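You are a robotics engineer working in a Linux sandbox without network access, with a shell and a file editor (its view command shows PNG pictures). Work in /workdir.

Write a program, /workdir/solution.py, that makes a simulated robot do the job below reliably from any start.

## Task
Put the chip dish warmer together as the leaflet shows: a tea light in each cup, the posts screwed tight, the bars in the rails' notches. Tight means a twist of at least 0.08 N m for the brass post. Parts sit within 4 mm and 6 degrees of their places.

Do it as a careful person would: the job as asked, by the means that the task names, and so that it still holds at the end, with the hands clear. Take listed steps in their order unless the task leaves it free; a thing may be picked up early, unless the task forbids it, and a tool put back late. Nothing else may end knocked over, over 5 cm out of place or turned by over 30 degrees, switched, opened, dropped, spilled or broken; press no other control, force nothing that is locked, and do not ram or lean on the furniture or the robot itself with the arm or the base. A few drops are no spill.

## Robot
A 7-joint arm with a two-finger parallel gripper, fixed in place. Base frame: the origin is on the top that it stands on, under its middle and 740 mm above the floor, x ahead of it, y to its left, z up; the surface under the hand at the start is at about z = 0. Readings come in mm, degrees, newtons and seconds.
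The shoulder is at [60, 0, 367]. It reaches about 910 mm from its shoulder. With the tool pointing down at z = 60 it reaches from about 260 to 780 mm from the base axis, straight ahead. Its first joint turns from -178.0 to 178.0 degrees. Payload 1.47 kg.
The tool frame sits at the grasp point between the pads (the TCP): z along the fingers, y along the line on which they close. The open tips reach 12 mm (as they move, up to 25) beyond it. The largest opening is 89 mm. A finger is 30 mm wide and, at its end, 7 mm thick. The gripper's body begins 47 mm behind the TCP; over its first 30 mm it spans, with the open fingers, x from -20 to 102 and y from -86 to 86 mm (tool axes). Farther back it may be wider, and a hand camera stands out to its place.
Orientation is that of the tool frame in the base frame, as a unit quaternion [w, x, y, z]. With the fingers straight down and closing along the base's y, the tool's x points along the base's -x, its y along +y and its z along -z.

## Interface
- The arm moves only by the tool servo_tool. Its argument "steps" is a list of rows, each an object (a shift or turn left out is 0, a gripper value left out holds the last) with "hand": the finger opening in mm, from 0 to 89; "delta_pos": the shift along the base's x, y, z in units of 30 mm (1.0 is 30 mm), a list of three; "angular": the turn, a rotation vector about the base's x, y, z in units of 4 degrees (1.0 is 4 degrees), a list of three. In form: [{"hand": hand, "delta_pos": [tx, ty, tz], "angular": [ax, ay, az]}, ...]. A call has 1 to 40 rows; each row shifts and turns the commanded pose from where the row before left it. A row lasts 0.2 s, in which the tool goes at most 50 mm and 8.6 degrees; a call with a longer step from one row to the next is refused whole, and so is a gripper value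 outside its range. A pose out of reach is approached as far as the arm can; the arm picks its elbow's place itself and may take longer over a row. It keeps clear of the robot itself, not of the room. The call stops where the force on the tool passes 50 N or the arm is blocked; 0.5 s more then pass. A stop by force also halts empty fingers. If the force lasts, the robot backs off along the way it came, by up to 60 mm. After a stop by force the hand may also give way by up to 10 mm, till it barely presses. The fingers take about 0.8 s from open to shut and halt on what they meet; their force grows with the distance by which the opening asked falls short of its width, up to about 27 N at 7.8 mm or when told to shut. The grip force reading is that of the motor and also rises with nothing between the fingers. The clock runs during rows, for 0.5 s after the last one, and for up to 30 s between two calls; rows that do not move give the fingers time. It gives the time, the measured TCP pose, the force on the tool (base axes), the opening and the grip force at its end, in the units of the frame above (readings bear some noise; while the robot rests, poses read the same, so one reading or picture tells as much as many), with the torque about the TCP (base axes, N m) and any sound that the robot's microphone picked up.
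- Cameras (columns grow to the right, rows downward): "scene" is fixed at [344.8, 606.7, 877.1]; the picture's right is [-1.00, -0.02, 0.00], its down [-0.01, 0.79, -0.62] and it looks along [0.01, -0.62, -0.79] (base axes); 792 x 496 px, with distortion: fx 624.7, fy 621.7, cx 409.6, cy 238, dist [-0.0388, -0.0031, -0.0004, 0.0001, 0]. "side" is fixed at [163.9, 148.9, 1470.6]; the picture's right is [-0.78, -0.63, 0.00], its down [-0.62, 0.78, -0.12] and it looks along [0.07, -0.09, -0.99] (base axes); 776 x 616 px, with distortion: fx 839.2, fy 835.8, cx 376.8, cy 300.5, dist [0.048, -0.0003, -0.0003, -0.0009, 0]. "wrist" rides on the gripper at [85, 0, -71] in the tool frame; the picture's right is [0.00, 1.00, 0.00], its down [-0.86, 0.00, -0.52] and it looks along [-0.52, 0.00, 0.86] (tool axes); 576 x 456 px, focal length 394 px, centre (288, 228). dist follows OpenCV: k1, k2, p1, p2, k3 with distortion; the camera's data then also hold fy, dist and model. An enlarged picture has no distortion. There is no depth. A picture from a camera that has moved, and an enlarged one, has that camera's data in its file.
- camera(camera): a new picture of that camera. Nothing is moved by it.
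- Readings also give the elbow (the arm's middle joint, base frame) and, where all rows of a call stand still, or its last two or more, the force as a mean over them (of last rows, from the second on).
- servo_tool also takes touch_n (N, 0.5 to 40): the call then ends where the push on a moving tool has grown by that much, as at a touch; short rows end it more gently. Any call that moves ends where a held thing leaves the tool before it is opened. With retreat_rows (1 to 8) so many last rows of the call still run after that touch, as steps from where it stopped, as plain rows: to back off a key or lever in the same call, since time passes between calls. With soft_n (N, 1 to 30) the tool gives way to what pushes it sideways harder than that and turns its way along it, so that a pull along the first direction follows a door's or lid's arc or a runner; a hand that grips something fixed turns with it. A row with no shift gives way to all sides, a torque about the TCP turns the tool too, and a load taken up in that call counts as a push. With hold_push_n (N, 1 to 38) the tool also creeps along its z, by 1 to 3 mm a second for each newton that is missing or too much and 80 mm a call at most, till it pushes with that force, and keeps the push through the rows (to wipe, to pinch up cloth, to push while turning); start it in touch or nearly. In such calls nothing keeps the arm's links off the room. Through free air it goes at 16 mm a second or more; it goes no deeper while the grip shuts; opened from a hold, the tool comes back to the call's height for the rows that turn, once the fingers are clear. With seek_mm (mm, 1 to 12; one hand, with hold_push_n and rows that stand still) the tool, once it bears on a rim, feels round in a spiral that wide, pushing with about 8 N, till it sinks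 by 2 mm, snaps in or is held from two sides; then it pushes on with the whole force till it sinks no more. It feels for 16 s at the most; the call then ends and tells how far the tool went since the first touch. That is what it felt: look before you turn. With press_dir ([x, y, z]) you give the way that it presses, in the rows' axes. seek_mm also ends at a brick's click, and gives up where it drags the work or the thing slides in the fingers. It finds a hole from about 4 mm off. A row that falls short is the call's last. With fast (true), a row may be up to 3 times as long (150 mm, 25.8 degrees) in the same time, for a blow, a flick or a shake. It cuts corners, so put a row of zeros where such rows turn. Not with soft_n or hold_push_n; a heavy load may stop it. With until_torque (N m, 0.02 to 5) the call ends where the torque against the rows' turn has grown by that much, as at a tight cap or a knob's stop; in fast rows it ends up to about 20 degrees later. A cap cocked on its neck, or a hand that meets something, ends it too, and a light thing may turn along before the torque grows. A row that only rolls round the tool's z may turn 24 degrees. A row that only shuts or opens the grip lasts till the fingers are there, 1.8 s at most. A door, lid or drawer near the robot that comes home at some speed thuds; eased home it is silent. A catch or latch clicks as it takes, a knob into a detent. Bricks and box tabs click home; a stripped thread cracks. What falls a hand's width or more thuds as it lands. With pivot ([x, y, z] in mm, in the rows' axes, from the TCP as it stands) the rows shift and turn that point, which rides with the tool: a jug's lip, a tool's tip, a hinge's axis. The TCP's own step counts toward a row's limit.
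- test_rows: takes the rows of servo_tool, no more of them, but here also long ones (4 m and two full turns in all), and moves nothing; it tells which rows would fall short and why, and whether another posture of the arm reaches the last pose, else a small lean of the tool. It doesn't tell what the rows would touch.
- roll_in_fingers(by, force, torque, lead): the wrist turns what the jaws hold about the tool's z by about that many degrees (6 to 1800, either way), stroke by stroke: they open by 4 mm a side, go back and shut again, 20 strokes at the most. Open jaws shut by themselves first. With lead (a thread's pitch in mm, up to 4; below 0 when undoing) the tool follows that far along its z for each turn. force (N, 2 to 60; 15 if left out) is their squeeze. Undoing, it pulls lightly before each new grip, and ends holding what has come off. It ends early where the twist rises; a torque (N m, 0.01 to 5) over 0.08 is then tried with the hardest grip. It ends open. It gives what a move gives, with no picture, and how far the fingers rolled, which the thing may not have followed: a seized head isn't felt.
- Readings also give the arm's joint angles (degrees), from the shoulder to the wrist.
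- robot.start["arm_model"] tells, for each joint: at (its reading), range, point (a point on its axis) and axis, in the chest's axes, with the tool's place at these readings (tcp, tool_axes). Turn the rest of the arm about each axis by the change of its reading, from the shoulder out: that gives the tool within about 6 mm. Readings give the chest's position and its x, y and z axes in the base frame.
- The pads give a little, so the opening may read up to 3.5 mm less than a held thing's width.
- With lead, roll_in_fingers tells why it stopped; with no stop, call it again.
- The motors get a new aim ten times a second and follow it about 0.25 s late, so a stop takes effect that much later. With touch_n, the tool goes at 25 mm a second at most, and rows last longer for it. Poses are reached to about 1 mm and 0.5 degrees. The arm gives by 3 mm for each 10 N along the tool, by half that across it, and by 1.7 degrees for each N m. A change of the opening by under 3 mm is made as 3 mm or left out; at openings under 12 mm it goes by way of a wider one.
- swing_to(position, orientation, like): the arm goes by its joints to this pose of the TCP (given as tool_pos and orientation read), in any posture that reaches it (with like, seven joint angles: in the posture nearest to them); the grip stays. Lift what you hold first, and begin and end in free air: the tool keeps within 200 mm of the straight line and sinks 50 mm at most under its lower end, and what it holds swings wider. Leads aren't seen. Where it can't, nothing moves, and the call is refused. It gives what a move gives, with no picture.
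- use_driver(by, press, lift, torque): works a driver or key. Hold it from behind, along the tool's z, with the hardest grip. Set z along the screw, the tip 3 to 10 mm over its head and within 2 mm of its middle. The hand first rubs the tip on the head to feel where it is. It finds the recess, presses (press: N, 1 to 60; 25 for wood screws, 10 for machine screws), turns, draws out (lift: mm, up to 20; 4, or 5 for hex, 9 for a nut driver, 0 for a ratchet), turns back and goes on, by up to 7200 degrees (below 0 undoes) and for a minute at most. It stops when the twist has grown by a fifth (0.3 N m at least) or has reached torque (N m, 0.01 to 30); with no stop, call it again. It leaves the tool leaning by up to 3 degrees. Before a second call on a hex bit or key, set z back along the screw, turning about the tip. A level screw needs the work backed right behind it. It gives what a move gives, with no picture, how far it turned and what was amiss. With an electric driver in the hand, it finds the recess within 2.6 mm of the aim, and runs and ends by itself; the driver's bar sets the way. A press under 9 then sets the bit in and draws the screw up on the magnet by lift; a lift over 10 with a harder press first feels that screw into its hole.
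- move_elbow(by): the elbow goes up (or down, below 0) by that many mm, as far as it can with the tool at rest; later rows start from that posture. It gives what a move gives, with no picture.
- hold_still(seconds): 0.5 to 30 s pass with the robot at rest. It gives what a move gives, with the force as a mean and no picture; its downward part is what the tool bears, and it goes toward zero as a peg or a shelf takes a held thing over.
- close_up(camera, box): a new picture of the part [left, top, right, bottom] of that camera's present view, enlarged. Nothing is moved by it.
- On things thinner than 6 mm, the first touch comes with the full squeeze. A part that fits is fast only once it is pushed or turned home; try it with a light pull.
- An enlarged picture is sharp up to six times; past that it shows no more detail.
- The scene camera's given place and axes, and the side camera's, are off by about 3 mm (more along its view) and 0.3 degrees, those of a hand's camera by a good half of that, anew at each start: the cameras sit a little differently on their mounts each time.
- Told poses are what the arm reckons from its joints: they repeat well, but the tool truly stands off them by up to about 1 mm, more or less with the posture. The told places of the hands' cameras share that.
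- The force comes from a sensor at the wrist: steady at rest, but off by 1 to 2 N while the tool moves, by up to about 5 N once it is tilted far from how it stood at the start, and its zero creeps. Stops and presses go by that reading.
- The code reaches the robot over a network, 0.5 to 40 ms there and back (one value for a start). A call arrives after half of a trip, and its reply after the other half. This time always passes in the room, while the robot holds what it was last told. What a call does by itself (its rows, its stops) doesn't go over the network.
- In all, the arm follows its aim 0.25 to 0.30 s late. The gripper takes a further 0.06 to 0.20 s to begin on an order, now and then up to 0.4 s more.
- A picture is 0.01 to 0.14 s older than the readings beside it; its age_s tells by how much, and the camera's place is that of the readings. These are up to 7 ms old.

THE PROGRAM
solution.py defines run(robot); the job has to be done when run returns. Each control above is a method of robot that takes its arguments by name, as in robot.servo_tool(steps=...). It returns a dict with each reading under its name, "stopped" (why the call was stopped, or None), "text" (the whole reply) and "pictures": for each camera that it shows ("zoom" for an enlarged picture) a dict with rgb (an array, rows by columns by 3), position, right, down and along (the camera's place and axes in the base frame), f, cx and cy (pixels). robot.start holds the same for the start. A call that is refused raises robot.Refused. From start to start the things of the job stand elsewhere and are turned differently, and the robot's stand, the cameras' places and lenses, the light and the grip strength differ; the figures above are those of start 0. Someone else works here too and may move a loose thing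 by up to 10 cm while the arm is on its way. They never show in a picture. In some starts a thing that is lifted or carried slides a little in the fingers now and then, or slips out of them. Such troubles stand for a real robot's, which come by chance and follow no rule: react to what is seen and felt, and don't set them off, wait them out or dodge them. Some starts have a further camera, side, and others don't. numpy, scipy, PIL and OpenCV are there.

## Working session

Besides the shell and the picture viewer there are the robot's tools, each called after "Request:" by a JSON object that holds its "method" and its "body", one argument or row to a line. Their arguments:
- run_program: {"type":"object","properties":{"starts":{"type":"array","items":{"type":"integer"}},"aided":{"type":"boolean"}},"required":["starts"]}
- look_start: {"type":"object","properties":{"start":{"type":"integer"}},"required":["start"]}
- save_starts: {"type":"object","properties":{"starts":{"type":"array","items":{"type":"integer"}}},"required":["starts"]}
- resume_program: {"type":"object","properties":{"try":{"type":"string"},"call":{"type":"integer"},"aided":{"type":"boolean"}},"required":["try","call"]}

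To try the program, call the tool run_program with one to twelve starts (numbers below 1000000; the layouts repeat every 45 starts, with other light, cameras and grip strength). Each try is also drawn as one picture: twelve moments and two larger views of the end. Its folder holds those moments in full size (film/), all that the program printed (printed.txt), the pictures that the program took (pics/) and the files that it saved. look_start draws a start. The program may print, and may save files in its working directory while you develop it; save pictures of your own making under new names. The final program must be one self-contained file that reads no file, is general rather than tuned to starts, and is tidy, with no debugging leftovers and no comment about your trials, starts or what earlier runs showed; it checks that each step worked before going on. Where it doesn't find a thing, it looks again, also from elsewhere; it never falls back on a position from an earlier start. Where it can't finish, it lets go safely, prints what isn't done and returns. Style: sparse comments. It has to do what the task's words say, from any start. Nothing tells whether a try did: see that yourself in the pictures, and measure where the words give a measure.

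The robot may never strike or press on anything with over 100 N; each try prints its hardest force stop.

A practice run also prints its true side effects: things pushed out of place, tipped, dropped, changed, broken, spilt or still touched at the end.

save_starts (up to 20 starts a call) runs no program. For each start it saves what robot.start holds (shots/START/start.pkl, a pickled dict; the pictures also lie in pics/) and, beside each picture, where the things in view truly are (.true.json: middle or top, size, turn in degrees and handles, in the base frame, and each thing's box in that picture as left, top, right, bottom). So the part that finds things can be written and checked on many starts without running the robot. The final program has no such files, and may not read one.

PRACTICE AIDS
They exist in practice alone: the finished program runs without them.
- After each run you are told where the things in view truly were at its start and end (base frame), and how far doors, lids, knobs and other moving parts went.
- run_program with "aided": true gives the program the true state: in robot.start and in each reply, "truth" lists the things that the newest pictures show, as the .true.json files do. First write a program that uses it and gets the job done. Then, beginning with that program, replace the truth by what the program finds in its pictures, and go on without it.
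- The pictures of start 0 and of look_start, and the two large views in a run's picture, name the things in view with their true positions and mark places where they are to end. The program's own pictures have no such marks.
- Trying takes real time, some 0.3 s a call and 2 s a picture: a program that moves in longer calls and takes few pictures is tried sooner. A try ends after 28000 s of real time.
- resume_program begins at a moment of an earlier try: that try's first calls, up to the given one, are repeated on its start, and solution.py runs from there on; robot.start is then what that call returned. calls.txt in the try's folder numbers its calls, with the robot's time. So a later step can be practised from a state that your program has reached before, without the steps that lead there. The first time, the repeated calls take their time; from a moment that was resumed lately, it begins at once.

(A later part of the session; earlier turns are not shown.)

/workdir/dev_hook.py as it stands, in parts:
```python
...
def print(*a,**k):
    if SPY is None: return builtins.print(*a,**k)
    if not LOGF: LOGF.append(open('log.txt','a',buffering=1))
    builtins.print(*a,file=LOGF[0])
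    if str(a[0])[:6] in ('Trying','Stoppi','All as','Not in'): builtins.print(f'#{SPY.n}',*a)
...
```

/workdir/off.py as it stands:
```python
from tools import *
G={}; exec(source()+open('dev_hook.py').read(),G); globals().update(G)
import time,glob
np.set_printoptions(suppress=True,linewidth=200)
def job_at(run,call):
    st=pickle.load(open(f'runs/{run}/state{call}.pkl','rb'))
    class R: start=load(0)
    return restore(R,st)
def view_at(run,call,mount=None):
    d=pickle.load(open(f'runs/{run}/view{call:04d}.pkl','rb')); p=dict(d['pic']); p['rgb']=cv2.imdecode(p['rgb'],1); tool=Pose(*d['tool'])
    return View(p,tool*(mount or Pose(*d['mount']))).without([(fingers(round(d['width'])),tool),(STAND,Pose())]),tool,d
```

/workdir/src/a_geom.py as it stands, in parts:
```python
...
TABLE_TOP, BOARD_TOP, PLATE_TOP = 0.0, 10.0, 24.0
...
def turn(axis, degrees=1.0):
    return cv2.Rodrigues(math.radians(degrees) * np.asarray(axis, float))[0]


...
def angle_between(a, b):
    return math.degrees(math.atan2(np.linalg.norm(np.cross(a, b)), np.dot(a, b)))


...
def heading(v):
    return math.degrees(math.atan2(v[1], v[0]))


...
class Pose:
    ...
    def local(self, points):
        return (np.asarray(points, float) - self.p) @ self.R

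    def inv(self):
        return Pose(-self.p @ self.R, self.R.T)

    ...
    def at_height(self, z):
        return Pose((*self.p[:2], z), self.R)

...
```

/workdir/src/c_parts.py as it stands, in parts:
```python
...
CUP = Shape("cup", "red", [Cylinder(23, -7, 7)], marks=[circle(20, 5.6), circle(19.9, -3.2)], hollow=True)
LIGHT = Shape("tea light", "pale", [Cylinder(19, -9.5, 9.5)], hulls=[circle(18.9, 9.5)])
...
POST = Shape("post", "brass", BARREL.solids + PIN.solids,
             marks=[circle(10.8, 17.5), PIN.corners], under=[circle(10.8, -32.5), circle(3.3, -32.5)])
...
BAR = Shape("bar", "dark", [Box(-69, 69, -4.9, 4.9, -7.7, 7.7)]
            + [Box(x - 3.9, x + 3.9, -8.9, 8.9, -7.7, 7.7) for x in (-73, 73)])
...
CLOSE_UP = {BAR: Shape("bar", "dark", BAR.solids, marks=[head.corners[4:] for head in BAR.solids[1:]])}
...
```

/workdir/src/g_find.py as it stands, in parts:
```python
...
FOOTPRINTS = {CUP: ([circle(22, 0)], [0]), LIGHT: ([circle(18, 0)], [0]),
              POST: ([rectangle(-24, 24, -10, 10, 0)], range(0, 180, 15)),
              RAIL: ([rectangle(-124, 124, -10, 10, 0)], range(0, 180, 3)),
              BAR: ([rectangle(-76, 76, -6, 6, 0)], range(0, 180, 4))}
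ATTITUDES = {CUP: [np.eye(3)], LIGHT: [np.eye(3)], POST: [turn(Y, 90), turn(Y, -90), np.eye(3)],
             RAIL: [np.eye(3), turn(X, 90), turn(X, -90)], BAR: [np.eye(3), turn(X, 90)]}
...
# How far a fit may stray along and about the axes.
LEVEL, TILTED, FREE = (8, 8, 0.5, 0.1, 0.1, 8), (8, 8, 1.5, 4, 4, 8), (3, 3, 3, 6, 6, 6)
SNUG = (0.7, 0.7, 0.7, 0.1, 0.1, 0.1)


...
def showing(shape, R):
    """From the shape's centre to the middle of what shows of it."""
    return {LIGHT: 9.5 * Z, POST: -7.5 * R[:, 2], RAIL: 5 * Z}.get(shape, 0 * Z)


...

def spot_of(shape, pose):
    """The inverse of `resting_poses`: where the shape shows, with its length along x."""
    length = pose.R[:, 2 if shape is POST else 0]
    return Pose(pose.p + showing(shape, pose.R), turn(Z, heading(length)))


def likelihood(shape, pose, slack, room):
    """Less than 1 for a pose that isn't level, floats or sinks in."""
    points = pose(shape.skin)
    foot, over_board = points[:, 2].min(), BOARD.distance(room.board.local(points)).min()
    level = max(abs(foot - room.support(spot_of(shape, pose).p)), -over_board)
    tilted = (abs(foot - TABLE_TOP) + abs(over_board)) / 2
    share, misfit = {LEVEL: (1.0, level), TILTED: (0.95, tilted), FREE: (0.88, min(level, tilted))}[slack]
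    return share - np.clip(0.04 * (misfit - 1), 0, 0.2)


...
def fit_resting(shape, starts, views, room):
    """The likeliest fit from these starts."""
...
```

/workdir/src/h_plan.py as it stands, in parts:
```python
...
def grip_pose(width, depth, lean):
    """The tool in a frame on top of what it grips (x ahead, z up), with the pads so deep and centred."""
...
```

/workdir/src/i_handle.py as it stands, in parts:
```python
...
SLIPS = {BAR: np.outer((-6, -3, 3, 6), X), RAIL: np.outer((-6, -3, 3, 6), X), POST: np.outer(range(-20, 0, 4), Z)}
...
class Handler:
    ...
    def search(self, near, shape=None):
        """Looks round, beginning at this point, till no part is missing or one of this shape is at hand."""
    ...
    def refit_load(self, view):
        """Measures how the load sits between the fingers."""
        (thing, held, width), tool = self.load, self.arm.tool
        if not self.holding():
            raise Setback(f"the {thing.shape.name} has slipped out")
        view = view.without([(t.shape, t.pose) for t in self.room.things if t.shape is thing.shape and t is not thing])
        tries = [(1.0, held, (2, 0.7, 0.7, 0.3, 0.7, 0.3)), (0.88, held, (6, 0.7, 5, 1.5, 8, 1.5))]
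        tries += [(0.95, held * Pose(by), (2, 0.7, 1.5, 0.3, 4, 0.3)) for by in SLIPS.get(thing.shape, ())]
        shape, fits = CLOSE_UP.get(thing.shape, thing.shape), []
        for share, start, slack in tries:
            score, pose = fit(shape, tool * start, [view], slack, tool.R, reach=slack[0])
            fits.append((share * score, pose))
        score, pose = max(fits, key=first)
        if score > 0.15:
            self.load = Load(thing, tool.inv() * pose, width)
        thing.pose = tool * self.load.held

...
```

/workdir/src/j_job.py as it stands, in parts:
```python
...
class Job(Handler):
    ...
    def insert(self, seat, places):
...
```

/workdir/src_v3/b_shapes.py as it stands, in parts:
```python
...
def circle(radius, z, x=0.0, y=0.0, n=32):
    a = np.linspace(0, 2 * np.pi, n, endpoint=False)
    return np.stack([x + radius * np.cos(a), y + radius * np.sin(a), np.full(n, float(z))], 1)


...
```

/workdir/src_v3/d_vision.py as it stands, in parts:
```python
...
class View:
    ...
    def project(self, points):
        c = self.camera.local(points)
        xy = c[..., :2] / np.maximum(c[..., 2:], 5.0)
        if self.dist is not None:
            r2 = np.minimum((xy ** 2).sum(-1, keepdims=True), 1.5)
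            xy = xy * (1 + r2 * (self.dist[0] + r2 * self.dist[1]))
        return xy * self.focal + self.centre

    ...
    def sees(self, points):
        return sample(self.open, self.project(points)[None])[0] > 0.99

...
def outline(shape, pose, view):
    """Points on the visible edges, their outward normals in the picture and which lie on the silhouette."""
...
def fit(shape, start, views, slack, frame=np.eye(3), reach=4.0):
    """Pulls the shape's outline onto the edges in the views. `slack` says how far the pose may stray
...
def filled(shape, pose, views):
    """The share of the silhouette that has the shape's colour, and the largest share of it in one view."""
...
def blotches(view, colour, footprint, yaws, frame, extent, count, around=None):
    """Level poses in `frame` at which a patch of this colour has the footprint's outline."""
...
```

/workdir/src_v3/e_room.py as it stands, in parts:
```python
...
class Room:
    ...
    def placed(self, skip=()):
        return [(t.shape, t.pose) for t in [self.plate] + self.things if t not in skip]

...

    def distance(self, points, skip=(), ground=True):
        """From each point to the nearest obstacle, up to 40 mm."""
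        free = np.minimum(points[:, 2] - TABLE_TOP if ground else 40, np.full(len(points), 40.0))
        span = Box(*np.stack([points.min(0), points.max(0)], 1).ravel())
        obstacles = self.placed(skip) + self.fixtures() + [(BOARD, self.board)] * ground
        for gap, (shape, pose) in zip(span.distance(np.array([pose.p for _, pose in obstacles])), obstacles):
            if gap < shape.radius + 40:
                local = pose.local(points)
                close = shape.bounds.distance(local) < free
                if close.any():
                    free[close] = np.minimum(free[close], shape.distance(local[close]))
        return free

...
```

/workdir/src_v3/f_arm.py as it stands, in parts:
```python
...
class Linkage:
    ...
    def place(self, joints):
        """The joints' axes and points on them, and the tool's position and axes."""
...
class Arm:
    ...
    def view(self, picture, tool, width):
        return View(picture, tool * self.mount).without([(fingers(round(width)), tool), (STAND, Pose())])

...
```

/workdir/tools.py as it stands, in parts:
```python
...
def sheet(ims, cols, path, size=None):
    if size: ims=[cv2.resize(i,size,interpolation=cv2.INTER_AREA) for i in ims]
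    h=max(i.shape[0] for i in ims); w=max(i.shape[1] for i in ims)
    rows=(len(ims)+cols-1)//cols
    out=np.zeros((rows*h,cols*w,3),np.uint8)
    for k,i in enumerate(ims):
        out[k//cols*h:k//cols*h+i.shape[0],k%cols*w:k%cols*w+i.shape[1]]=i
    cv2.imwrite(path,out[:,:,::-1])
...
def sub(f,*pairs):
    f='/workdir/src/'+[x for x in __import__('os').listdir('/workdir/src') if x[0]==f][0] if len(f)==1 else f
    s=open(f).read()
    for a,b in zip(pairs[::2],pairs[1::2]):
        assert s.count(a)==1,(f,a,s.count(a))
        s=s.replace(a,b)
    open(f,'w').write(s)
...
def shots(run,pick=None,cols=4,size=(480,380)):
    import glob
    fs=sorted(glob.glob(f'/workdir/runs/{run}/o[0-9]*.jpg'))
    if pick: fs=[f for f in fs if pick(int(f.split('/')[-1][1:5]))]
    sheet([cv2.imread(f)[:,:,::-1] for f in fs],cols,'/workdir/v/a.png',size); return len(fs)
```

```bash
cd /workdir; awk '/#40[0-9] /,/#460 /' runs/057_start173/log.txt | cut -c1-200; python3 -c "
from tools import *; print(shots('057_start173',lambda n:403<=n<=457))"
```

```text
  #404 above 0.9 F [ 0.5 -0.1 -0.3] J [ 63. -59. -88. 167. -82.  90.  -2.]
  #406 seated rail True 0.45 f0.68 [2.6 0.4 1.1] [-0.3  0.5  0.1] 
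-- #406 t=817 insert
  #408 refit bar  s0.54 f0.92 
  #410 picked bar at [  23. -266.   18.] lean 0 twist 53 w 9.9 Fz -1.8
  #411 servo_tool stopped: stopped in row 10: the held thing left the tool; the commanded pose is now the measured one [0.2, 0.0, 0.0]
Trying again: stopped in row 10: the held thing left the tool; the commanded pose is now the measured one.
  #416 plate [ 0.8 -0.3  0.3] 0.01 s0.30 f0.97
  #416 seated bar False 0.11 f0.76 [-0.1 -1.  -0.3] [ 0.   0.4 -0.2] 
  stock [('bar', -55, -344, 18), ('bar', 64, -225, 18), ('bar', -16, -304, 18)]
-- #416 t=832 recover
  #418 refit bar  s0.51 f0.93 
  #420 picked bar at [ -16. -305.   18.] lean 0 twist 59 w 9.9 Fz -1.8
  #422 load bar shift [ 0.7 -0.2  0.1] [-0.  -0.1 -0.1]  w 9.9 s0.27 f1.00
  #422 plate [ 0.7  0.8 -0. ] 0.27 s0.40 f0.98
  #424 above 0.8 F [ 0.  -0.1 -1.5] J [ 25. -63. -90. 166. -84.  64.  49.]
  #426 seated bar True 0.24 f0.98 [-1.5  1.3  0. ] [-0.   2.3  0. ] 
-- #426 t=850 insert
  #428 refit bar  s0.51 f0.93 
  #430 picked bar at [  63. -226.   18.] lean -0 twist 44 w 9.9 Fz -1.8
  #432 load bar shift [ 0.3 -0.1  0. ] [-0. -0. -0.]  w 9.9 s0.24 f1.00
  #432 plate [-0.3 -0.4  0.1] -0.2 s0.38 f0.98
  #437 above 0.6 F [ 0.6  0.3 -1.8] J [ 36. -54. -90. 166. -79.  55.  59.]
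  #439 seated bar True 0.35 f0.98 [-1.9  0.9  0.2] [ 0.2 -1.9 -0. ] 
-- #439 t=869 insert
  #441 refit bar  s0.52 f0.93 
  #443 picked bar at [ -56. -345.   18.] lean 0 twist 64 w 9.9 Fz -1.8
  #445 load bar shift [ 0.4 -0.2  0. ] [-0.  -0.1 -0.1]  w 9.9 s0.25 f1.00
  #445 plate [0.8 0.2 0. ] -0.05 s0.50 f0.97
Trying again: stopped in row 4: the force on the tool changed by as much as was asked; the commanded pose now lies on the row's line, as far along as the tool got.
  #449 load bar shift [-0.5  0.1 -0. ] [ 0.  -0.  -0.1]  w 9.9 s0.53 f0.93
  #451 above -0.0 F [ 0.  -0.1 -1.5] J [  20.  -61. -114.  142.  -89.   53.   50.]
-- #452 t=891 set down
  #457 plate [-1.  -0.3  0. ] 0.17 s0.32 f0.98
  #457 seated bar False 0.10 f0.73 [-1.  -0.6 -0.6] [ 0.1 -0.1  0.3] 
  stock [('bar', 113, -353, 18)]
-- #457 t=895 recover
  #459 refit bar  s0.55 f0.92 
  #461 picked bar at [ 113. -353.   18.] lean 0 twist 6 w 9.9 Fz -1.8
  #463 load bar shift [0.5 0.2 0. ] [ 0.  -0.1  0.1]  w 9.9 s0.26 f1.00
  #463 plate [1.  0.2 0. ] -0.09 s0.43 f0.98
Trying again: stopped in row 4: the force on the tool changed by as much as was asked; the commanded pose now lies on the row's line, as far along as the tool got.
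  #467 load bar shift [-0.3 -0.   0. ] [ 0.  -0.1  0.1]  w 9.9 s0.56 f0.93
  #469 above 0.6 F [-0.1  0.  -1.5] J [  27.  -50. -121.  142.  -83.   42.   50.]
-- #470 t=916 set down
  #475 plate [-1.  -0.2 -0. ] -0.05 s0.32 f0.98
  #475 seated bar False 0.10 f0.73 [-0.1 -0.7 -0.4] [0.1 0.  0.3] 
  stock [('bar', 113, -353, 18)]
-- #475 t=921 recover
  #477 refit bar  s0.55 f0.93 
  #479 picked bar at [ 113. -353.   18.] lean -0 twist 6 w 9.9 Fz -1.8
  #481 load bar shift [ 0.4 -0.2  0. ] [-0.  -0.1 -0. ]  w 9.9 s0.25 f1.00
  #481 plate [1.  0.3 0. ] 0.02 s0.49 f0.97
Trying again: stopped in row 4: the force on the tool changed by as much as was asked; the commanded pose now lies on the row's line, as far along as the tool got.
  #485 load bar shift [-0.6  0.1 -0. ] [ 0.   0.  -0.1]  w 9.9 s0.53 f0.94
  #487 above 0.2 F [ 0.2  0.2 -1.8] J [  40.  -38. -133.  143.  -73.   28.   46.]
-- #488 t=942 set down
  #493 plate [-0.8 -0.1 -0. ] 0.07 s0.37 f0.97
  #493 seated bar False 0.09 f0.71 [ 0.  -0.8 -0.4] [ 0.2 -0.2  0.3] 
  stock [('bar', 113, -353, 18)]
-- #493 t=947 recover
  #495 SWING True [  7. -51. -38. 152. -32.  70.  29.] -> [-10. -52. -57. 139. -42.  80.  38.] off 0.0 2s w89
  #497 refit bar  s0.55 f0.93 
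  #500 picked bar at [ 113. -353.   18.] lean -0 twist 7 w 9.9 Fz -1.8
  #502 load bar shift [0.5 0.  0. ] [ 0.  -0.1  0. ]  w 9.9 s0.26 f1.00
  #502 plate [0.5 0.3 0. ] 0.02 s0.51 f0.97
Trying again: stopped in row 4: the force on the tool changed by as much as was asked; the commanded pose now lies on the row's line, as far along as the tool got.
  #506 load bar shift [-0.4  0.   0. ] [ 0.  -0.1  0. ]  w 9.9 s0.54 f0.93
  #509 above 0.5 F [ 0.3  0.1 -1.6] J [  29.  -47. -123.  142.  -80.   38.   48.]
-- #510 t=974 set down
  #512 RESYNC [-2.  -0.4 -0.2] [-0.1  0.1 -0.2] [ -5. -50. -60. 166. -59.  50.  41.]
  #516 plate [-0.9 -0.2 -0. ] -0.01 s0.38 f0.97
  #516 seated bar False 0.10 f0.70 [-0.1 -0.7 -0.3] [ 0.1 -0.4  0.2] 
  stock [('bar', 113, -354, 18)]
-- #516 t=979 recover
  #518 refit bar  s0.55 f0.93 
  #520 picked bar at [ 113. -353.   18.] lean 0 twist 7 w 9.9 Fz -1.8
  #522 load bar shift [ 0.8 -0.2  0.1] [-0.  -0.1 -0. ]  w 9.9 s0.25 f0.99
  #522 plate [1.3 0.1 0. ] -0.08 s0.54 f0.97
Trying again: stopped in row 4: the force on the tool changed by as much as was asked; the commanded pose now lies on the row's line, as far along as the tool got.
  #526 load bar shift [-0.2  0.   0. ] [-0.  -0.  -0.1]  w 9.9 s0.54 f0.93
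  #528 above 0.1 F [ 0.1  0.  -1.6] J [  45.  -34. -139.  144.  -69.   23.   43.]
-- #529 t=1001 set down
  #534 plate [-1.  0.  0.] 0.09 s0.32 f0.97
  #534 seated bar False 0.10 f0.74 [-0.1 -0.7 -0.2] [ 0.1 -0.4  0.2] 
  stock [('bar', 113, -352, 18)]
-- #534 t=1005 recover
  #536 refit bar  s0.56 f0.93 
  #538 picked bar at [ 113. -352.   18.] lean 0 twist 7 w 9.9 Fz -1.7
  #539 MISPREDICT [  52.  -26. -143.  147.  -53.   19.   32.] -> [  79.   28. -123.  169.   43.   35.  -45.] foreseen [-13. -25. -52. 169. -38.  33.  11.]
  #540 load bar shift [ 0.5 -0.1  0. ] [ 0.  -0.1 -0. ]  w 9.9 s0.26 f1.00
  #540 plate [2.1 0.3 0. ] 0.08 s0.50 f0.97
Trying again: stopped in row 4: the force on the tool changed by as much as was asked; the commanded pose now lies on the row's line, as far along as the tool got.
  #544 load bar shift [-0.4  0.1  0. ] [ 0.  -0.1 -0. ]  w 9.9 s0.57 f0.93
  #546 above 0.1 F [ 0.2  0.  -1.5] J [  63.  -28. -154.  146.  -53.   14.   32.]
-- #547 t=1028 set down
  #552 plate [-1.5 -0.2  0.1] -0.07 s0.29 f0.97
  #552 seated bar False 0.10 f0.72 [-0.7 -1.2 -0.5] [ 0.3 -0.9 -0.1] 
  stock [('bar', 112, -352, 18)]
-- #552 t=1033 recover
  #554 refit bar  s0.51 f0.94 
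  #556 picked bar at [ 113. -352.   18.] lean -0 twist 8 w 9.9 Fz -2.0
  #558 load bar shift [ 0.5 -0.1  0.1] [-0.  -0.1 -0. ]  w 9.9 s0.24 f0.99
  #558 plate [1.  0.3 0. ] 0.06 s0.49 f0.98
Trying again: stopped in row 5: the force on the tool changed by as much as was asked; the commanded pose now lies on the row's line, as far along as the tool got.
  #562 load bar shift [-0.4  0.  -0. ] [ 0.  -0.  -0.1]  w 9.9 s0.56 f0.94
  #564 above 0.1 F [ 0.4  0.  -1.7] J [-31.  33. -40. 144.  66.  22. -56.]
-- #565 t=1055 set down
  #570 plate [-1.4 -0.3  0.1] -0.07 s0.34 f0.97
  #570 seated bar False 0.10 f0.70 [-0.7 -1.1 -0.7] [ 0.3 -0.3  0.3] 
  stock [('bar', 112, -353, 18)]
-- #570 t=1060 recover
  #572 refit bar  s0.55 f0.92 
  #574 picked bar at [ 111. -352.   18.] lean -0 twist 7 w 9.9 Fz -1.7
  #576 load bar shift [ 0.8 -0.2  0.1] [-0.  -0.1 -0. ]  w 9.9 s0.26 f1.00
  #576 plate [1.6 0.4 0. ] -0.01 s0.49 f0.98
Trying again: stopped in row 4: the force on the tool changed by as much as was asked; the commanded pose now lies on the row's line, as far along as the tool got.
  #580 load bar shift [-0.4  0.1  0. ] [ 0.  -0.1 -0.1]  w 9.9 s0.58 f0.94
  #582 above 0.1 F [ 0.1  0.  -1.5] J [-24.  37. -46. 144.  71.  27. -58.]
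-- #583 t=1082 set down
  #588 plate [-1.5 -0.5  0.1] 0.03 s0.34 f0.97
  #588 seated bar False 0.10 f0.72 [-0.9 -1.3 -0.8] [ 0.4 -0.3  0.2] 
  stock [('bar', 112, -353, 18)]
-- #588 t=1086 recover
  #590 refit bar  s0.53 f0.93 
  #592 picked bar at [ 112. -352.   18.] lean -0 twist 8 w 9.9 Fz -1.8
  #594 load bar shift [ 0.4 -0.1  0.1] [-0.  -0.1 -0. ]  w 9.9 s0.26 f1.00
  #594 plate [1.7 0.2 0. ] -0.01 s0.52 f0.97
Trying again: stopped in row 4: the force on the tool changed by as much as was asked; the commanded pose now lies on the row's line, as far along as the tool got.
  #598 load bar shift [-0.4  0.   0. ] [ 0.  -0.  -0.1]  w 9.9 s0.58 f0.94
  #600 above 0.1 F [ 0.   0.1 -1.6] J [-18.  42. -52. 143.  76.  33. -60.]
-- #601 t=1108 set down
  #606 plate [-1.5 -0.3  0.2] 0.0 s0.32 f0.97
  #606 seated bar False 0.10 f0.74 [-1.  -1.2 -0.9] [ 0.4 -0.2  0.2] 
  stock [('bar', 113, -352, 18)]
-- #606 t=1112 recover
  #608 refit bar  s0.55 f0.93 
  #610 picked bar at [ 112. -352.   18.] lean -0 twist 7 w 9.9 Fz -2.0
  #612 load bar shift [ 0.6 -0.2  0.1] [-0.  -0.1 -0. ]  w 9.9 s0.25 f1.00
  #612 plate [1.8 0.5 0. ] -0.04 s0.48 f0.98
Trying again: stopped in row 5: the force on the tool changed by as much as was asked; the commanded pose now lies on the row's line, as far along as the tool got.
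  #616 load bar shift [-0.2  0.  -0. ] [ 0.   0.  -0.1]  w 9.9 s0.58 f0.93
  #618 above 0.0 F [ 0.3  0.1 -1.7] J [ -9.  43. -55. 146.  80.  35. -59.]
-- #619 t=1134 set down
  #624 plate [-1.9 -0.4  0.1] 0.17 s0.36 f0.96
  #624 seated bar False 0.10 f0.72 [-0.2 -1.5 -0.6] [ 0.3 -0.3  0.1] 
  stock [('bar', 132, -330, 18)]
-- #624 t=1139 recover
Stopping: too many setbacks.
Not installed: 2 x bar.
{'camera': [147.0, 0.0, 163.0], 'servo_tool': [459.0, 1087.0, 1426.0], 'swing_to': [19.0, 55.0, 56.0]} cpu 99
17
```

View /workdir/v/a.png

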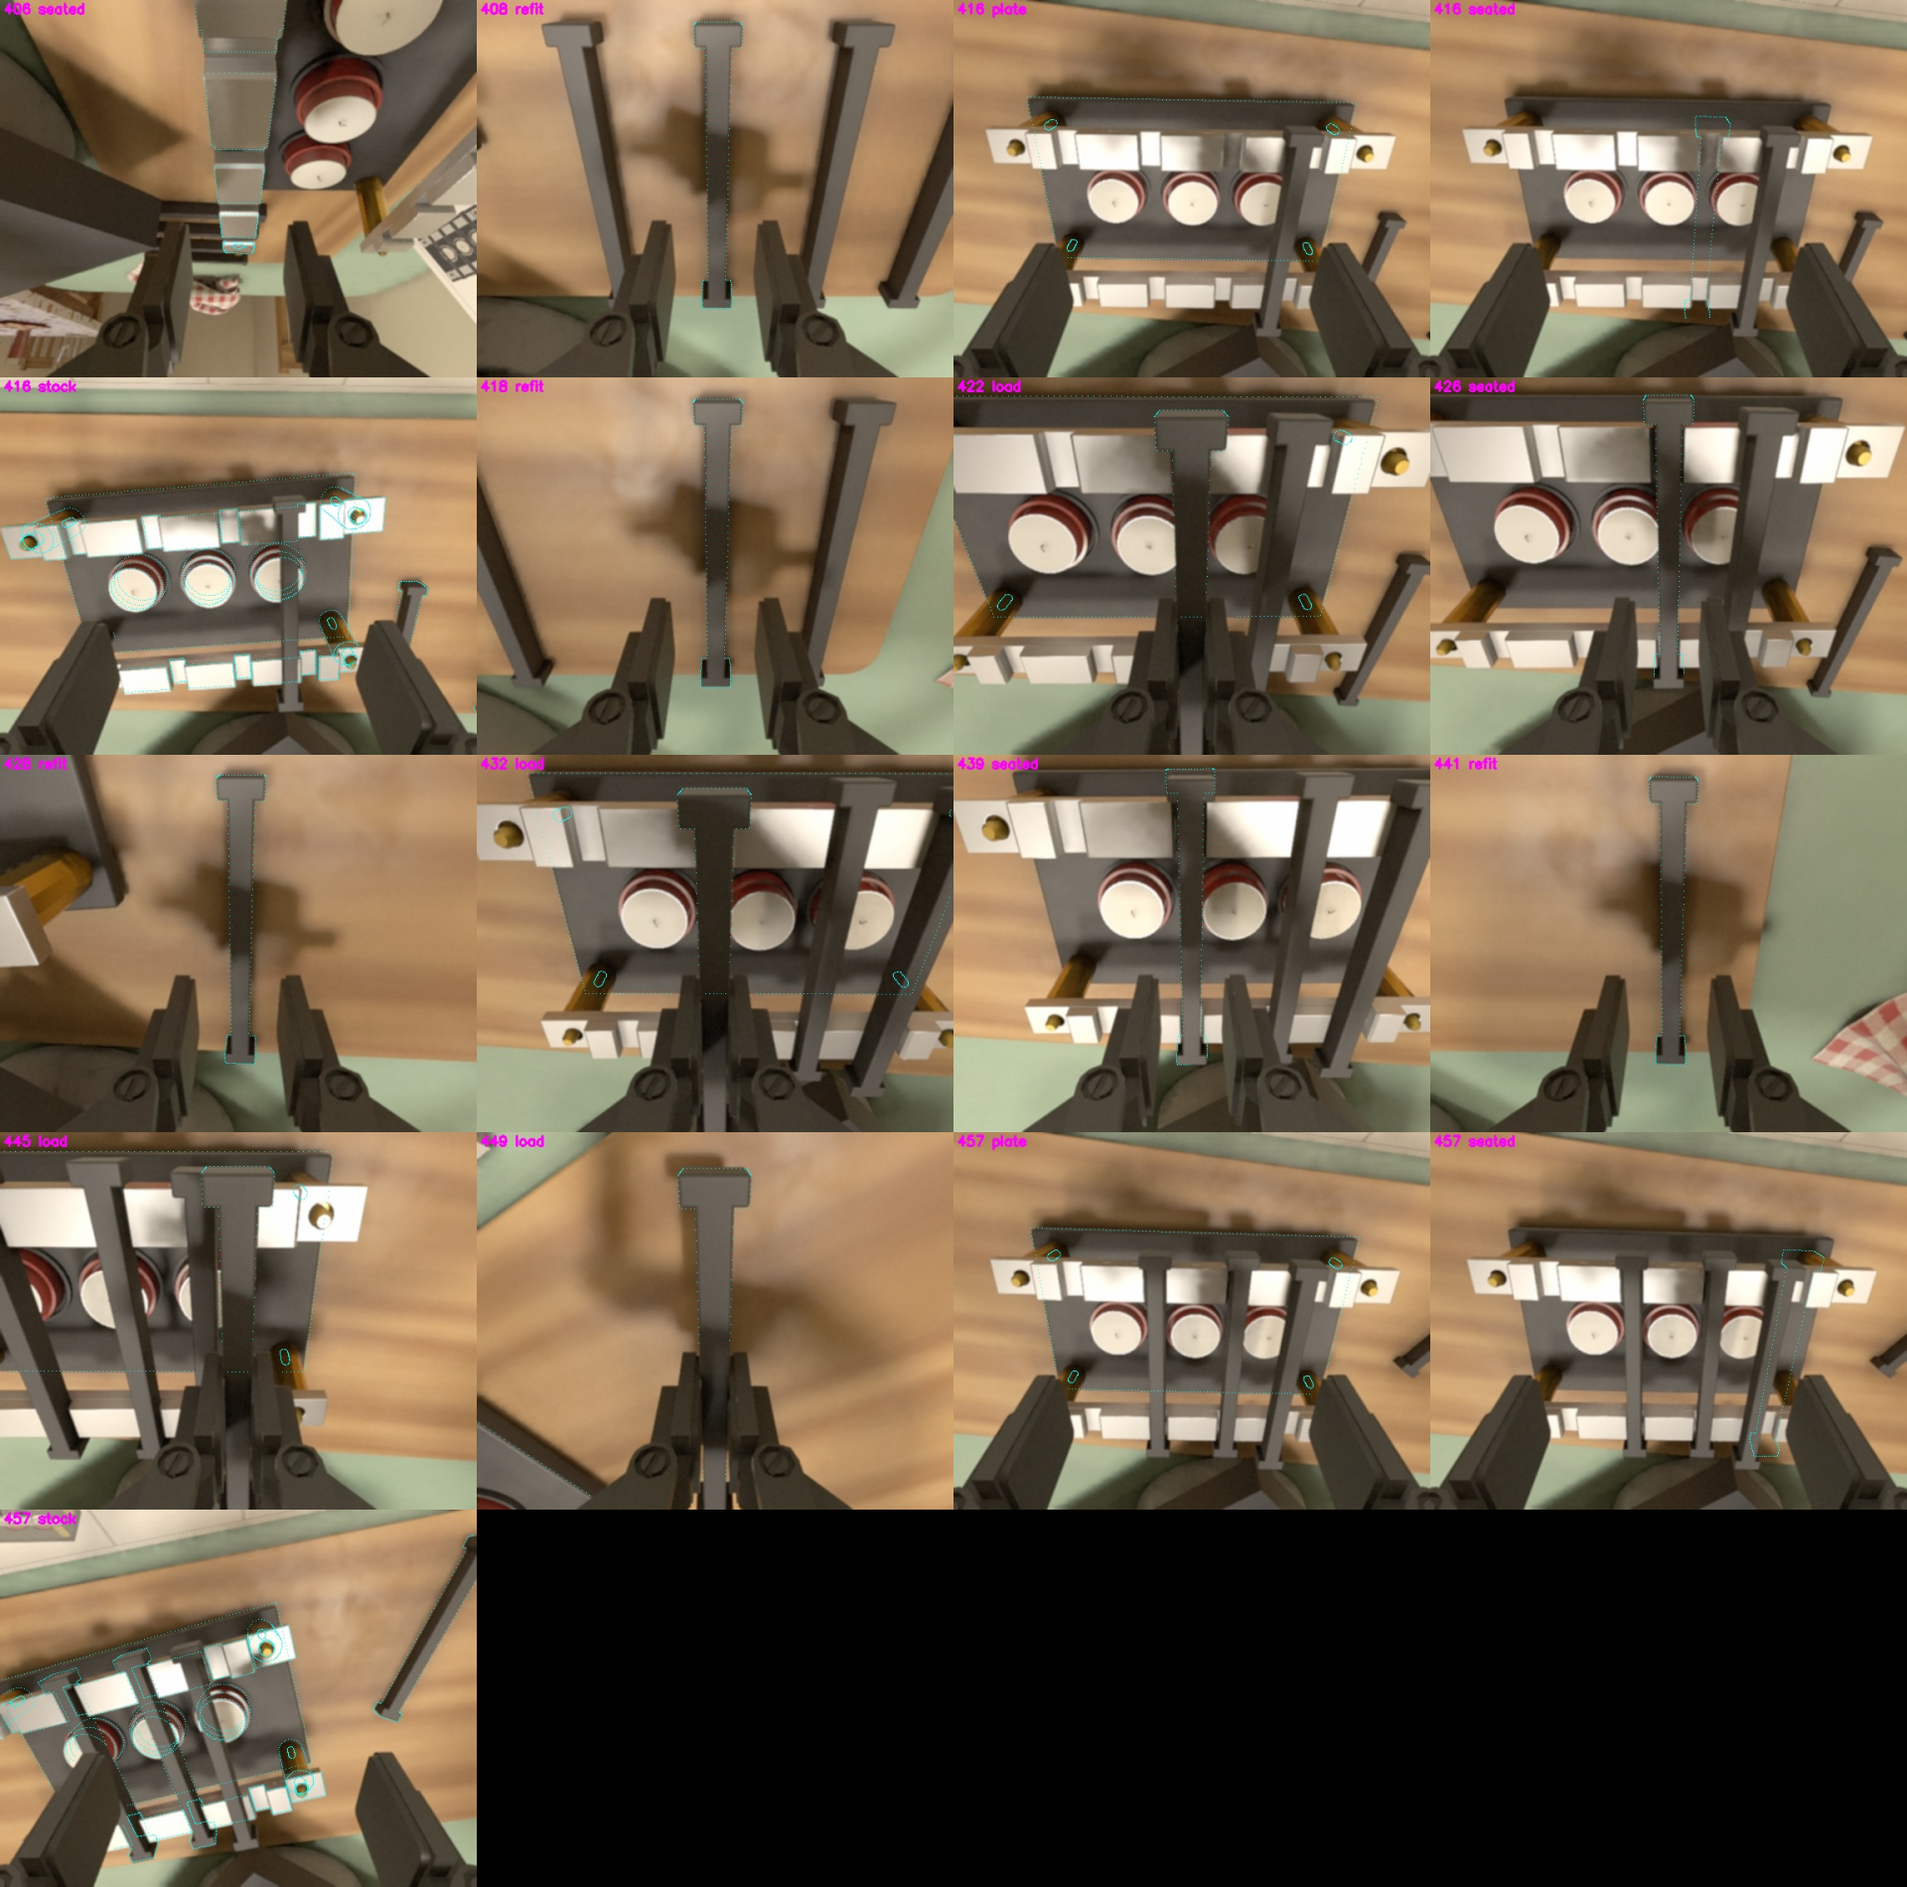

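```bash
cd /workdir && python3 - <<'E'
import glob,re
out=[]
for f in sorted(glob.glob('runs/0[45]*/log.txt')):
    L=open(f).read().split('\n')
    for i,l in enumerate(L):
        m=re.search(r'#(\d+) servo_tool stopped: stopped in row (\d+): the held',l)
        if m:
            prev=[x for x in L[:i] if 'picked' in x or 'refit' in x or ' load ' in x][-1].split()
            out.append(f"{prev[2][:4]}:{'lift' if prev[1]=='refit' else 'carry' if prev[1]=='picked' else 'lower'}+{int(m[1])-int(prev[0][1:])}r{m[2]}")
print(len(out),' '.join(sorted(out)))
E
python3 - <<'E'
import sys; sys.path.insert(0,'/workdir')
from tools import *
import glob
fs=glob.glob('/workdir/runs/057_start151/o0355*')+glob.glob('/workdir/runs/057_start172/o0384*')+glob.glob('/workdir/runs/057_start143/o0395*')
ims=[cv2.resize(cv2.imread(f)[:,:,::-1][:330,130:450],None,fx=2,fy=2,interpolation=cv2.INTER_CUBIC) for f in fs]
sheet(ims,3,'/workdir/v/a.png')
E
awk '/#35[0-9] /,/#392 /' runs/057_start151/log.txt | cut -c1-150 | grep "load\|above\|picked"; awk '/#38[0-9] /,/#396 /' runs/057_start172/log.txt | cut -c1-150 | grep "load\|above\|picked\|seated"
```

```text
33 bar:carry+1r1 bar:carry+1r1 bar:carry+1r10 bar:carry+1r4 bar:carry+1r4 bar:carry+1r4 bar:carry+1r5 bar:carry+1r5 bar:carry+1r6 bar:carry+1r7 bar:carry+1r8 bar:lift+2r4 cup:carry+1r4 cup:carry+1r6 cup:lift+2r4 cup:lift+2r4 post:carry+1r1 post:carry+1r11 post:carry+1r12 post:carry+1r13 post:carry+1r2 post:carry+1r4 post:carry+1r5 post:carry+1r5 post:carry+1r8 post:carry+1r8 post:lift+2r4 post:lift+2r4 post:lift+2r4 post:lower+2r2 rail:carry+1r5 rail:lift+2r4 rail:lift+2r4
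  #353 picked bar at [  64. -226.   18.] lean -10 twist 49 w 10.1 Fz -2.1
  #355 load bar shift [-6.1  0.   0.9] [ 0.  -0.6  0. ]  w 10.1 s0.34 f1.00
  #360 above 8.8 F [ 0.1  0.4 -1.7] J [ 45. -31. -82. 163. -45.  42.  51.]
  #364 load bar shift [ 0.3 -0.   0.1] [-0.   0.1 -0. ]  w 10.1 s0.33 f0.99
  #366 above 6.0 F [ 0.   0.4 -1. ] J [ 44. -27. -81. 164. -43.  38.  49.]
  #370 load bar shift [-0.5 -0.  -0.1] [-0.  -0.2 -0. ]  w 10.1 s0.34 f0.99
  #375 above 5.7 F [-0.1  0.4 -1.7] J [ 44. -24. -80. 164. -39.  37.  46.]
  #381 load bar shift [-0.2  0.   0. ] [ 0.  -0.1  0. ]  w 10.1 s0.71 f0.96
  #383 above 2.7 F [ 0.   0.4 -1.9] J [ 117.  -40. -130.  139.  -56.   37.   48.]
  #393 picked bar at [439. -37.  18.] lean -0 twist -9 w 10.1 Fz -1.7
  #395 load bar shift [-0.4 -0.1  0. ] [-0. -0. -0.]  w 10.1 s0.31 f0.99
  #399 above 0.5 F [ 0.4  0.4 -1.6] J [ 37. -17. -75. 168. -45.  23.  50.]
  #382 picked bar at [  63. -226.   18.] lean -10 twist 49 w 10.0 Fz -3.2
  #384 load bar shift [-6.1 -0.   0.8] [-0.  -0.6 -0. ]  w 10.0 s0.34 f1.00
  #389 above 9.8 F [ 0.4  0.  -2.8] J [ 49. -44. -86. 162. -58.  52.  58.]
  #392 seated bar True 0.40 f0.98 [-0.5 -0.2 -0.1] [0.9 0.9 0.1] 
  #394 seated bar True 0.29 f0.98 [-0.1  0.4  0.4] [-0.5 -0.1 -0. ] 
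  #394 seated bar True 0.36 f0.98 [ 1.   0.7 -0. ] [ 0.2 -0.6  0.4] 
  #394 seated bar True 0.42 f0.96 [ 0.6  0.3 -0.4] [ 0.8 -0.6  0.1] 
  #394 seated bar True 0.42 f0.95 [-1.1  0.5 -0.5] [-0.8 -0.3  0.5] 
```

View /workdir/v/a.png

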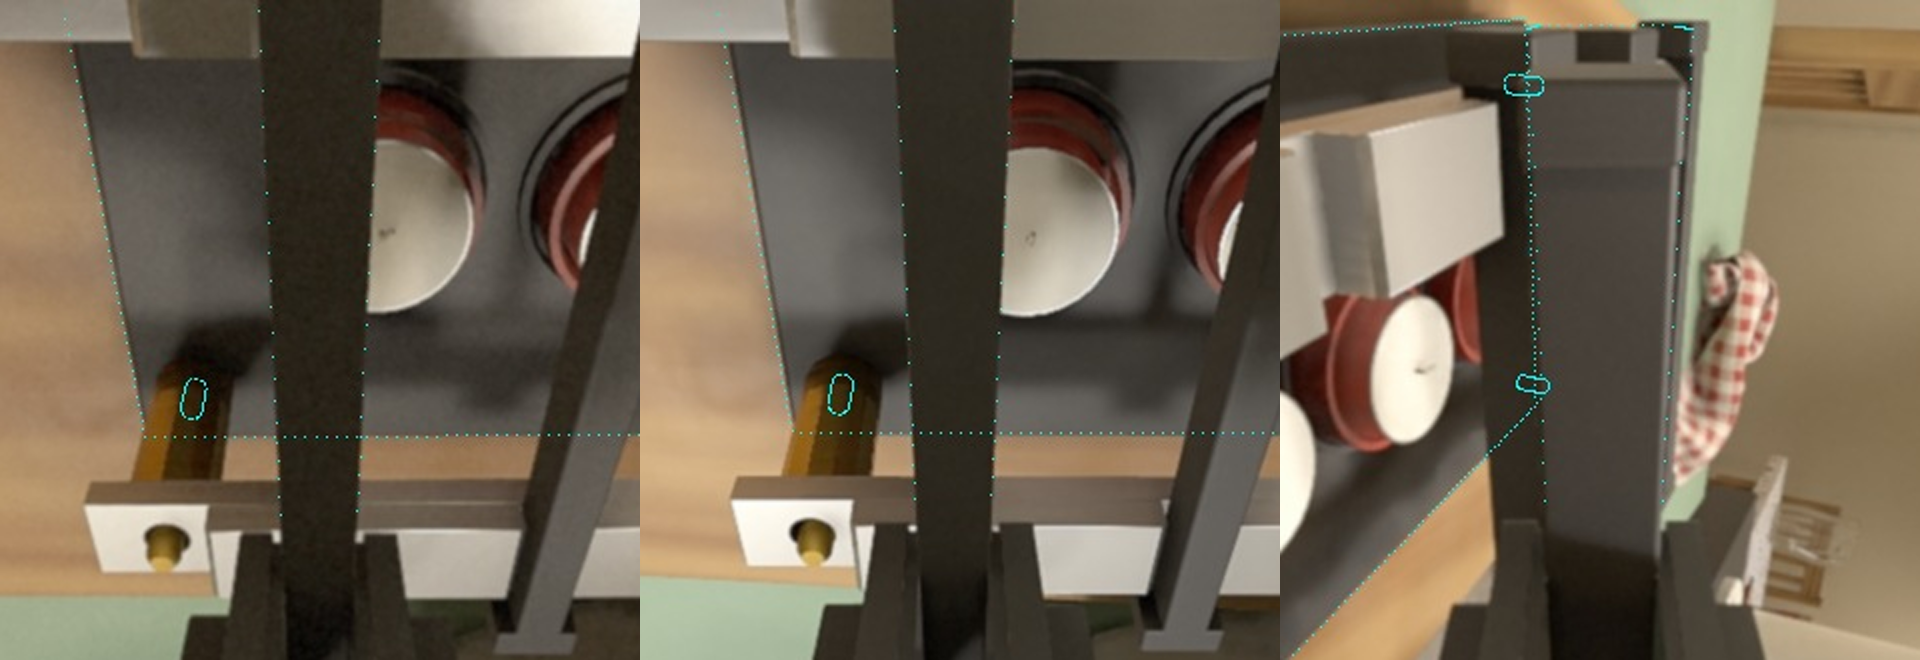

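```bash
cd /workdir && cat > t39.py <<'E'
from off import *
from builtins import print
ims=[]
for run,c,lean in (('057_start151',355,-10),('057_start172',384,-10),('057_start136',None,0)):
    if c is None: break
    v,tool,d=view_at(run,c)
    held=(Pose((0,0,7.7))*grip_pose(10,12.0,lean)).inv()
    for by in (0,-6,-3,3,6):
        st=tool*held*Pose(by*X)
        sc,p=fit(CLOSE_UP[BAR],st,[v],(2,0.7,1.5,0.3,4,0.3),tool.R,reach=2)
        o=outline(CLOSE_UP[BAR],p,v)
        print(run,by,round(sc,3),((tool*held).inv()*p).p.round(1),len(o[0]),np.round(np.percentile(p.local(o[0])[:,0],[0,100])))
        if by in(0,-6,6):
            im=np.ascontiguousarray((255*(v.rgb/255.)**.6).astype(np.uint8))
            for u,w in v.project(o[0]): cv2.circle(im,(int(u+.5),int(w+.5)),1,(255,0,255),-1)
            ims.append(im[:,140:440])
sheet(ims,6,'v/a.png')
E
python3 t39.py
```

```text
057_start151 0 0.199 [0.3 0.  0.1] 155 [-38.  77.]
057_start151 -6 0.172 [-5.7  0.  -0. ] 152 [-35.  77.]
057_start151 -3 0.188 [-2.9  0.   0.1] 154 [-38.  77.]
057_start151 3 0.207 [ 3.2 -0.  -0. ] 160 [-69.  77.]
057_start151 6 0.222 [ 5.8 -0.   0.1] 144 [-69.  77.]
057_start172 0 0.161 [ 0.4 -0.1  0. ] 157 [-38.  77.]
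057_start172 -6 0.131 [-6.  -0.1  0.1] 155 [-38.  77.]
057_start172 -3 0.152 [-3.5 -0.1  0.1] 154 [-35.  77.]
057_start172 3 0.183 [ 3.2 -0.1 -0. ] 158 [-38.  77.]
057_start172 6 0.173 [ 6.  -0.1  0.1] 129 [-38.  77.]
```

View /workdir/v/a.png

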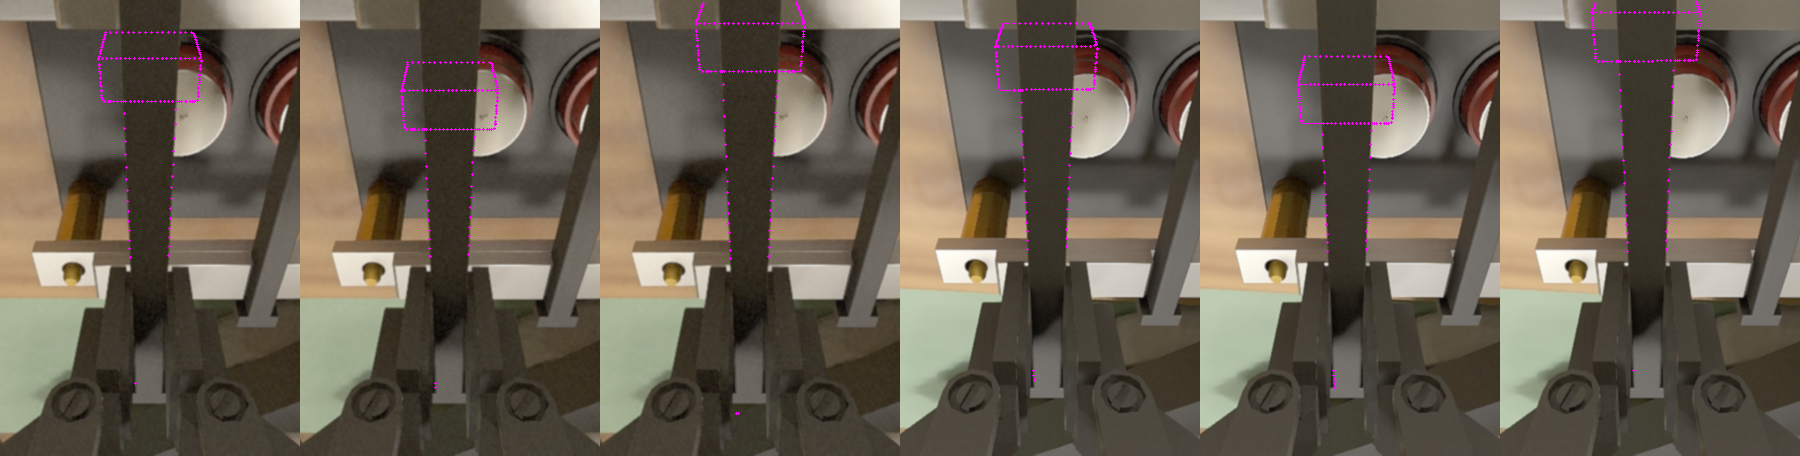

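```bash
cd /workdir && python3 - <<'E'
from tools import *
sub('i','''        tries += [(0.95, held * Pose(by), (2, 0.7, 1.5, 0.3, 4, 0.3)) for by in SLIPS.get(thing.shape, ())]
        shape, fits = CLOSE_UP.get(thing.shape, thing.shape), []
''','''        shape, fits = CLOSE_UP.get(thing.shape, thing.shape), []
        for start in (held * Pose(by) for by in SLIPS.get(thing.shape, ())):
            if thing.shape is not BAR or any(view.sees((tool * start)(head)).all() for head in shape.marks):
                tries.append((0.95, start, (2, 0.7, 1.5, 0.3, 4, 0.3)))
''')
sub('e','''    def distance(self, points, skip=(), ground=True):
''','''    def perch(self, shape, pose, axes):
        """How the shape comes to rest when it is let down from this level pose and may tip about these axes.
        None if no thing is under it."""
        body = pose(shape.skin)
        foot = body[:, 2].min()
        cloud = np.vstack([place(other.skin) for other, place in self.placed()])
        cloud = cloud[np.linalg.norm((cloud - pose.p)[:, :2], axis=1) < shape.radius]
        cloud = cloud[shape.distance(pose.local(cloud * [1, 1, 0] + (foot + 3) * Z)) < 0]
        if len(cloud) == 0:
            return None
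        cloud = np.vstack([cloud, body[body[:, 2] < foot + 3] * [1, 1, 0] + BOARD_TOP * Z])
        tips = np.array([turn(axis, angle) for axis in axes for angle in range(-39, 40, 3)])
        heights = (((cloud - pose.p * [1, 1, 0]) @ tips[:, :, 2].T).max(0) + pose.p[2] - foot) / tips[:, 2, 2]
        return Pose(pose.p, tips[heights.argmin()] @ pose.R).at_height(heights.min())

    def distance(self, points, skip=(), ground=True):
''')
sub('g','''LEVEL, TILTED, FREE = (8, 8, 0.5, 0.1, 0.1, 8), (8, 8, 1.5, 4, 4, 8), (3, 3, 3, 6, 6, 6)
SNUG = (0.7, 0.7, 0.7, 0.1, 0.1, 0.1)
''','''LEVEL, TILTED, PERCHED = (8, 8, 0.5, 0.1, 0.1, 8), (8, 8, 1.5, 4, 4, 8), (8, 8, 4, 6, 6, 8)
FREE, SNUG = (3, 3, 3, 6, 6, 6), (0.7, 0.7, 0.7, 0.1, 0.1, 0.1)
''','''def spot_of(shape, pose):
''','''def perched_poses(shape, spot, view, room):
    """The ways in which the shape may lie on other things so as to show at this spot."""
    axes = [turn(Z, yaw) @ X for yaw in range(0, 180, 30)] if shape in (CUP, LIGHT) else [spot.R[:, 1]]
    poses = []
    for attitude, z in itertools.product(ATTITUDES[shape][:2 if shape is POST else 3], range(22, 115, 7)):
        R = spot.R @ attitude
        middle = showing(shape, R)
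        pose = room.perch(shape, Pose(view.at_height(spot.p, z) - middle, R), axes)
        if pose and abs(pose.p[2] + middle[2] - z) < 7:
            poses.append((pose, PERCHED))
    return poses


def spot_of(shape, pose):
''','''    share, misfit = {LEVEL: (1.0, level), TILTED: (0.95, tilted), FREE: (0.88, min(level, tilted))}[slack]
''','''    perched = abs(room.distance(points, ground=False).min())
    share, misfit = {LEVEL: (1.0, level), TILTED: (0.95, tilted), PERCHED: (0.9, perched),
                     FREE: (0.88, min(level, tilted, perched))}[slack]
''')
E
cat > t40.py <<'E'
from off import *
from builtins import print
run='057_start173'
job=job_at(run,416); room=job.room
vs=[view_at(run,c)[0] for c in sorted(int(f[-8:-4]) for f in glob.glob(f'runs/{run}/view04*.pkl')) if 411<=c<=416]
print(len(vs),[v.camera.p.round() for v in vs])
shape=BAR
footprint,yaws=FOOTPRINTS[shape]
t0=time.time()
for v in vs:
  for z in (45,70,98):
    fr=room.plate.pose.at_height(z)
    for s in blotches(v,shape.colour,footprint,yaws,fr,(-220,220,-170,170),4):
        st=perched_poses(shape,s,v,room)
        if not st: print(z,'none',room.plate.pose.local(s.p).round()); continue
        sc,p=fit_resting(shape,st,vs,room)
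        print(z,room.plate.pose.local(s.p).round(),len(st),round(sc,2),p.p.round(1),round(heading(p.R[:,0])),round(angle_between(p.R[:,2],Z)),np.round(filled(shape,p,vs),2))
print(time.time()-t0)
E
python3 t40.py
```

```text
2 [array([ 318., -253.,  290.]), array([ 353., -234.,  274.])]
45 [ 32. -68.  21.] 1 0.18 [ 313.5 -211.6  101.7] 50 5 [0.83 1.  ]
45 none [-52. -70.  21.]
45 [ 34. -24.  21.] 7 0.18 [ 294.9 -146.3   45.4] 51 2 [0.72 1.  ]
45 [-66.  72.  21.] 2 0.15 [ 184.8 -173.    99.5] 135 31 [0.94 0.63]
70 none [-24. -74.  46.]
70 [-30. -32.  46.] 7 0.14 [ 255.5 -195.    47.5] 51 1 [0.78 1.  ]
70 [ 60. -74.  46.] 5 0.2 [ 340.2 -170.8   70.6] 54 97 [0.87 1.  ]
70 [-78.  34.  46.] 4 0.12 [ 207.1 -208.9   96.9] 129 4 [0.67 1.  ]
98 none [ -4. -78.  74.]
98 none [-20.  10.  74.]
98 [-34. -40.  74.] 7 0.13 [ 270.1 -180.4   54.2] 50 2 [0.7 1. ]
98 [-72.  24.  74.] 5 0.1 [ 184.5 -193.5   91.9] 130 34 [0.68 0.72]
45 none [ 30. -72.  21.]
45 none [-54. -72.  21.]
45 [-4. 80. 21.] 2 0.09 [ 225.3 -132.7   94.6] 51 4 [0.34 1.  ]
45 [-88.  50.  21.] 4 0.14 [ 207.7 -208.9   96.7] 130 1 [0.69 0.99]
70 none [ 24. -78.  46.]
70 [-60. -78.  46.] 1 0.16 [ 289.  -238.3   74.1] 50 25 [0.82 1.  ]
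70 [-76.  36.  46.] 4 0.12 [ 188.2 -181.9   98. ] 128 2 [0.87 0.73]
70 [ 28. -64.  46.] 3 0.12 [ 326.8 -182.8   94.9] -147 38 [0.5 1. ]
98 none [ -0. -82.  74.]
98 none [ 4.  2. 74.]
98 [-62. -14.  74.] 6 0.35 [ 216.4 -200.6   97.7] 139 2 [0.98 0.97]
98 [ 84. -82.  74.] 4 0.17 [ 392.2 -103.1   46.2] 53 97 [0.48 0.75]
4.148447513580322
```

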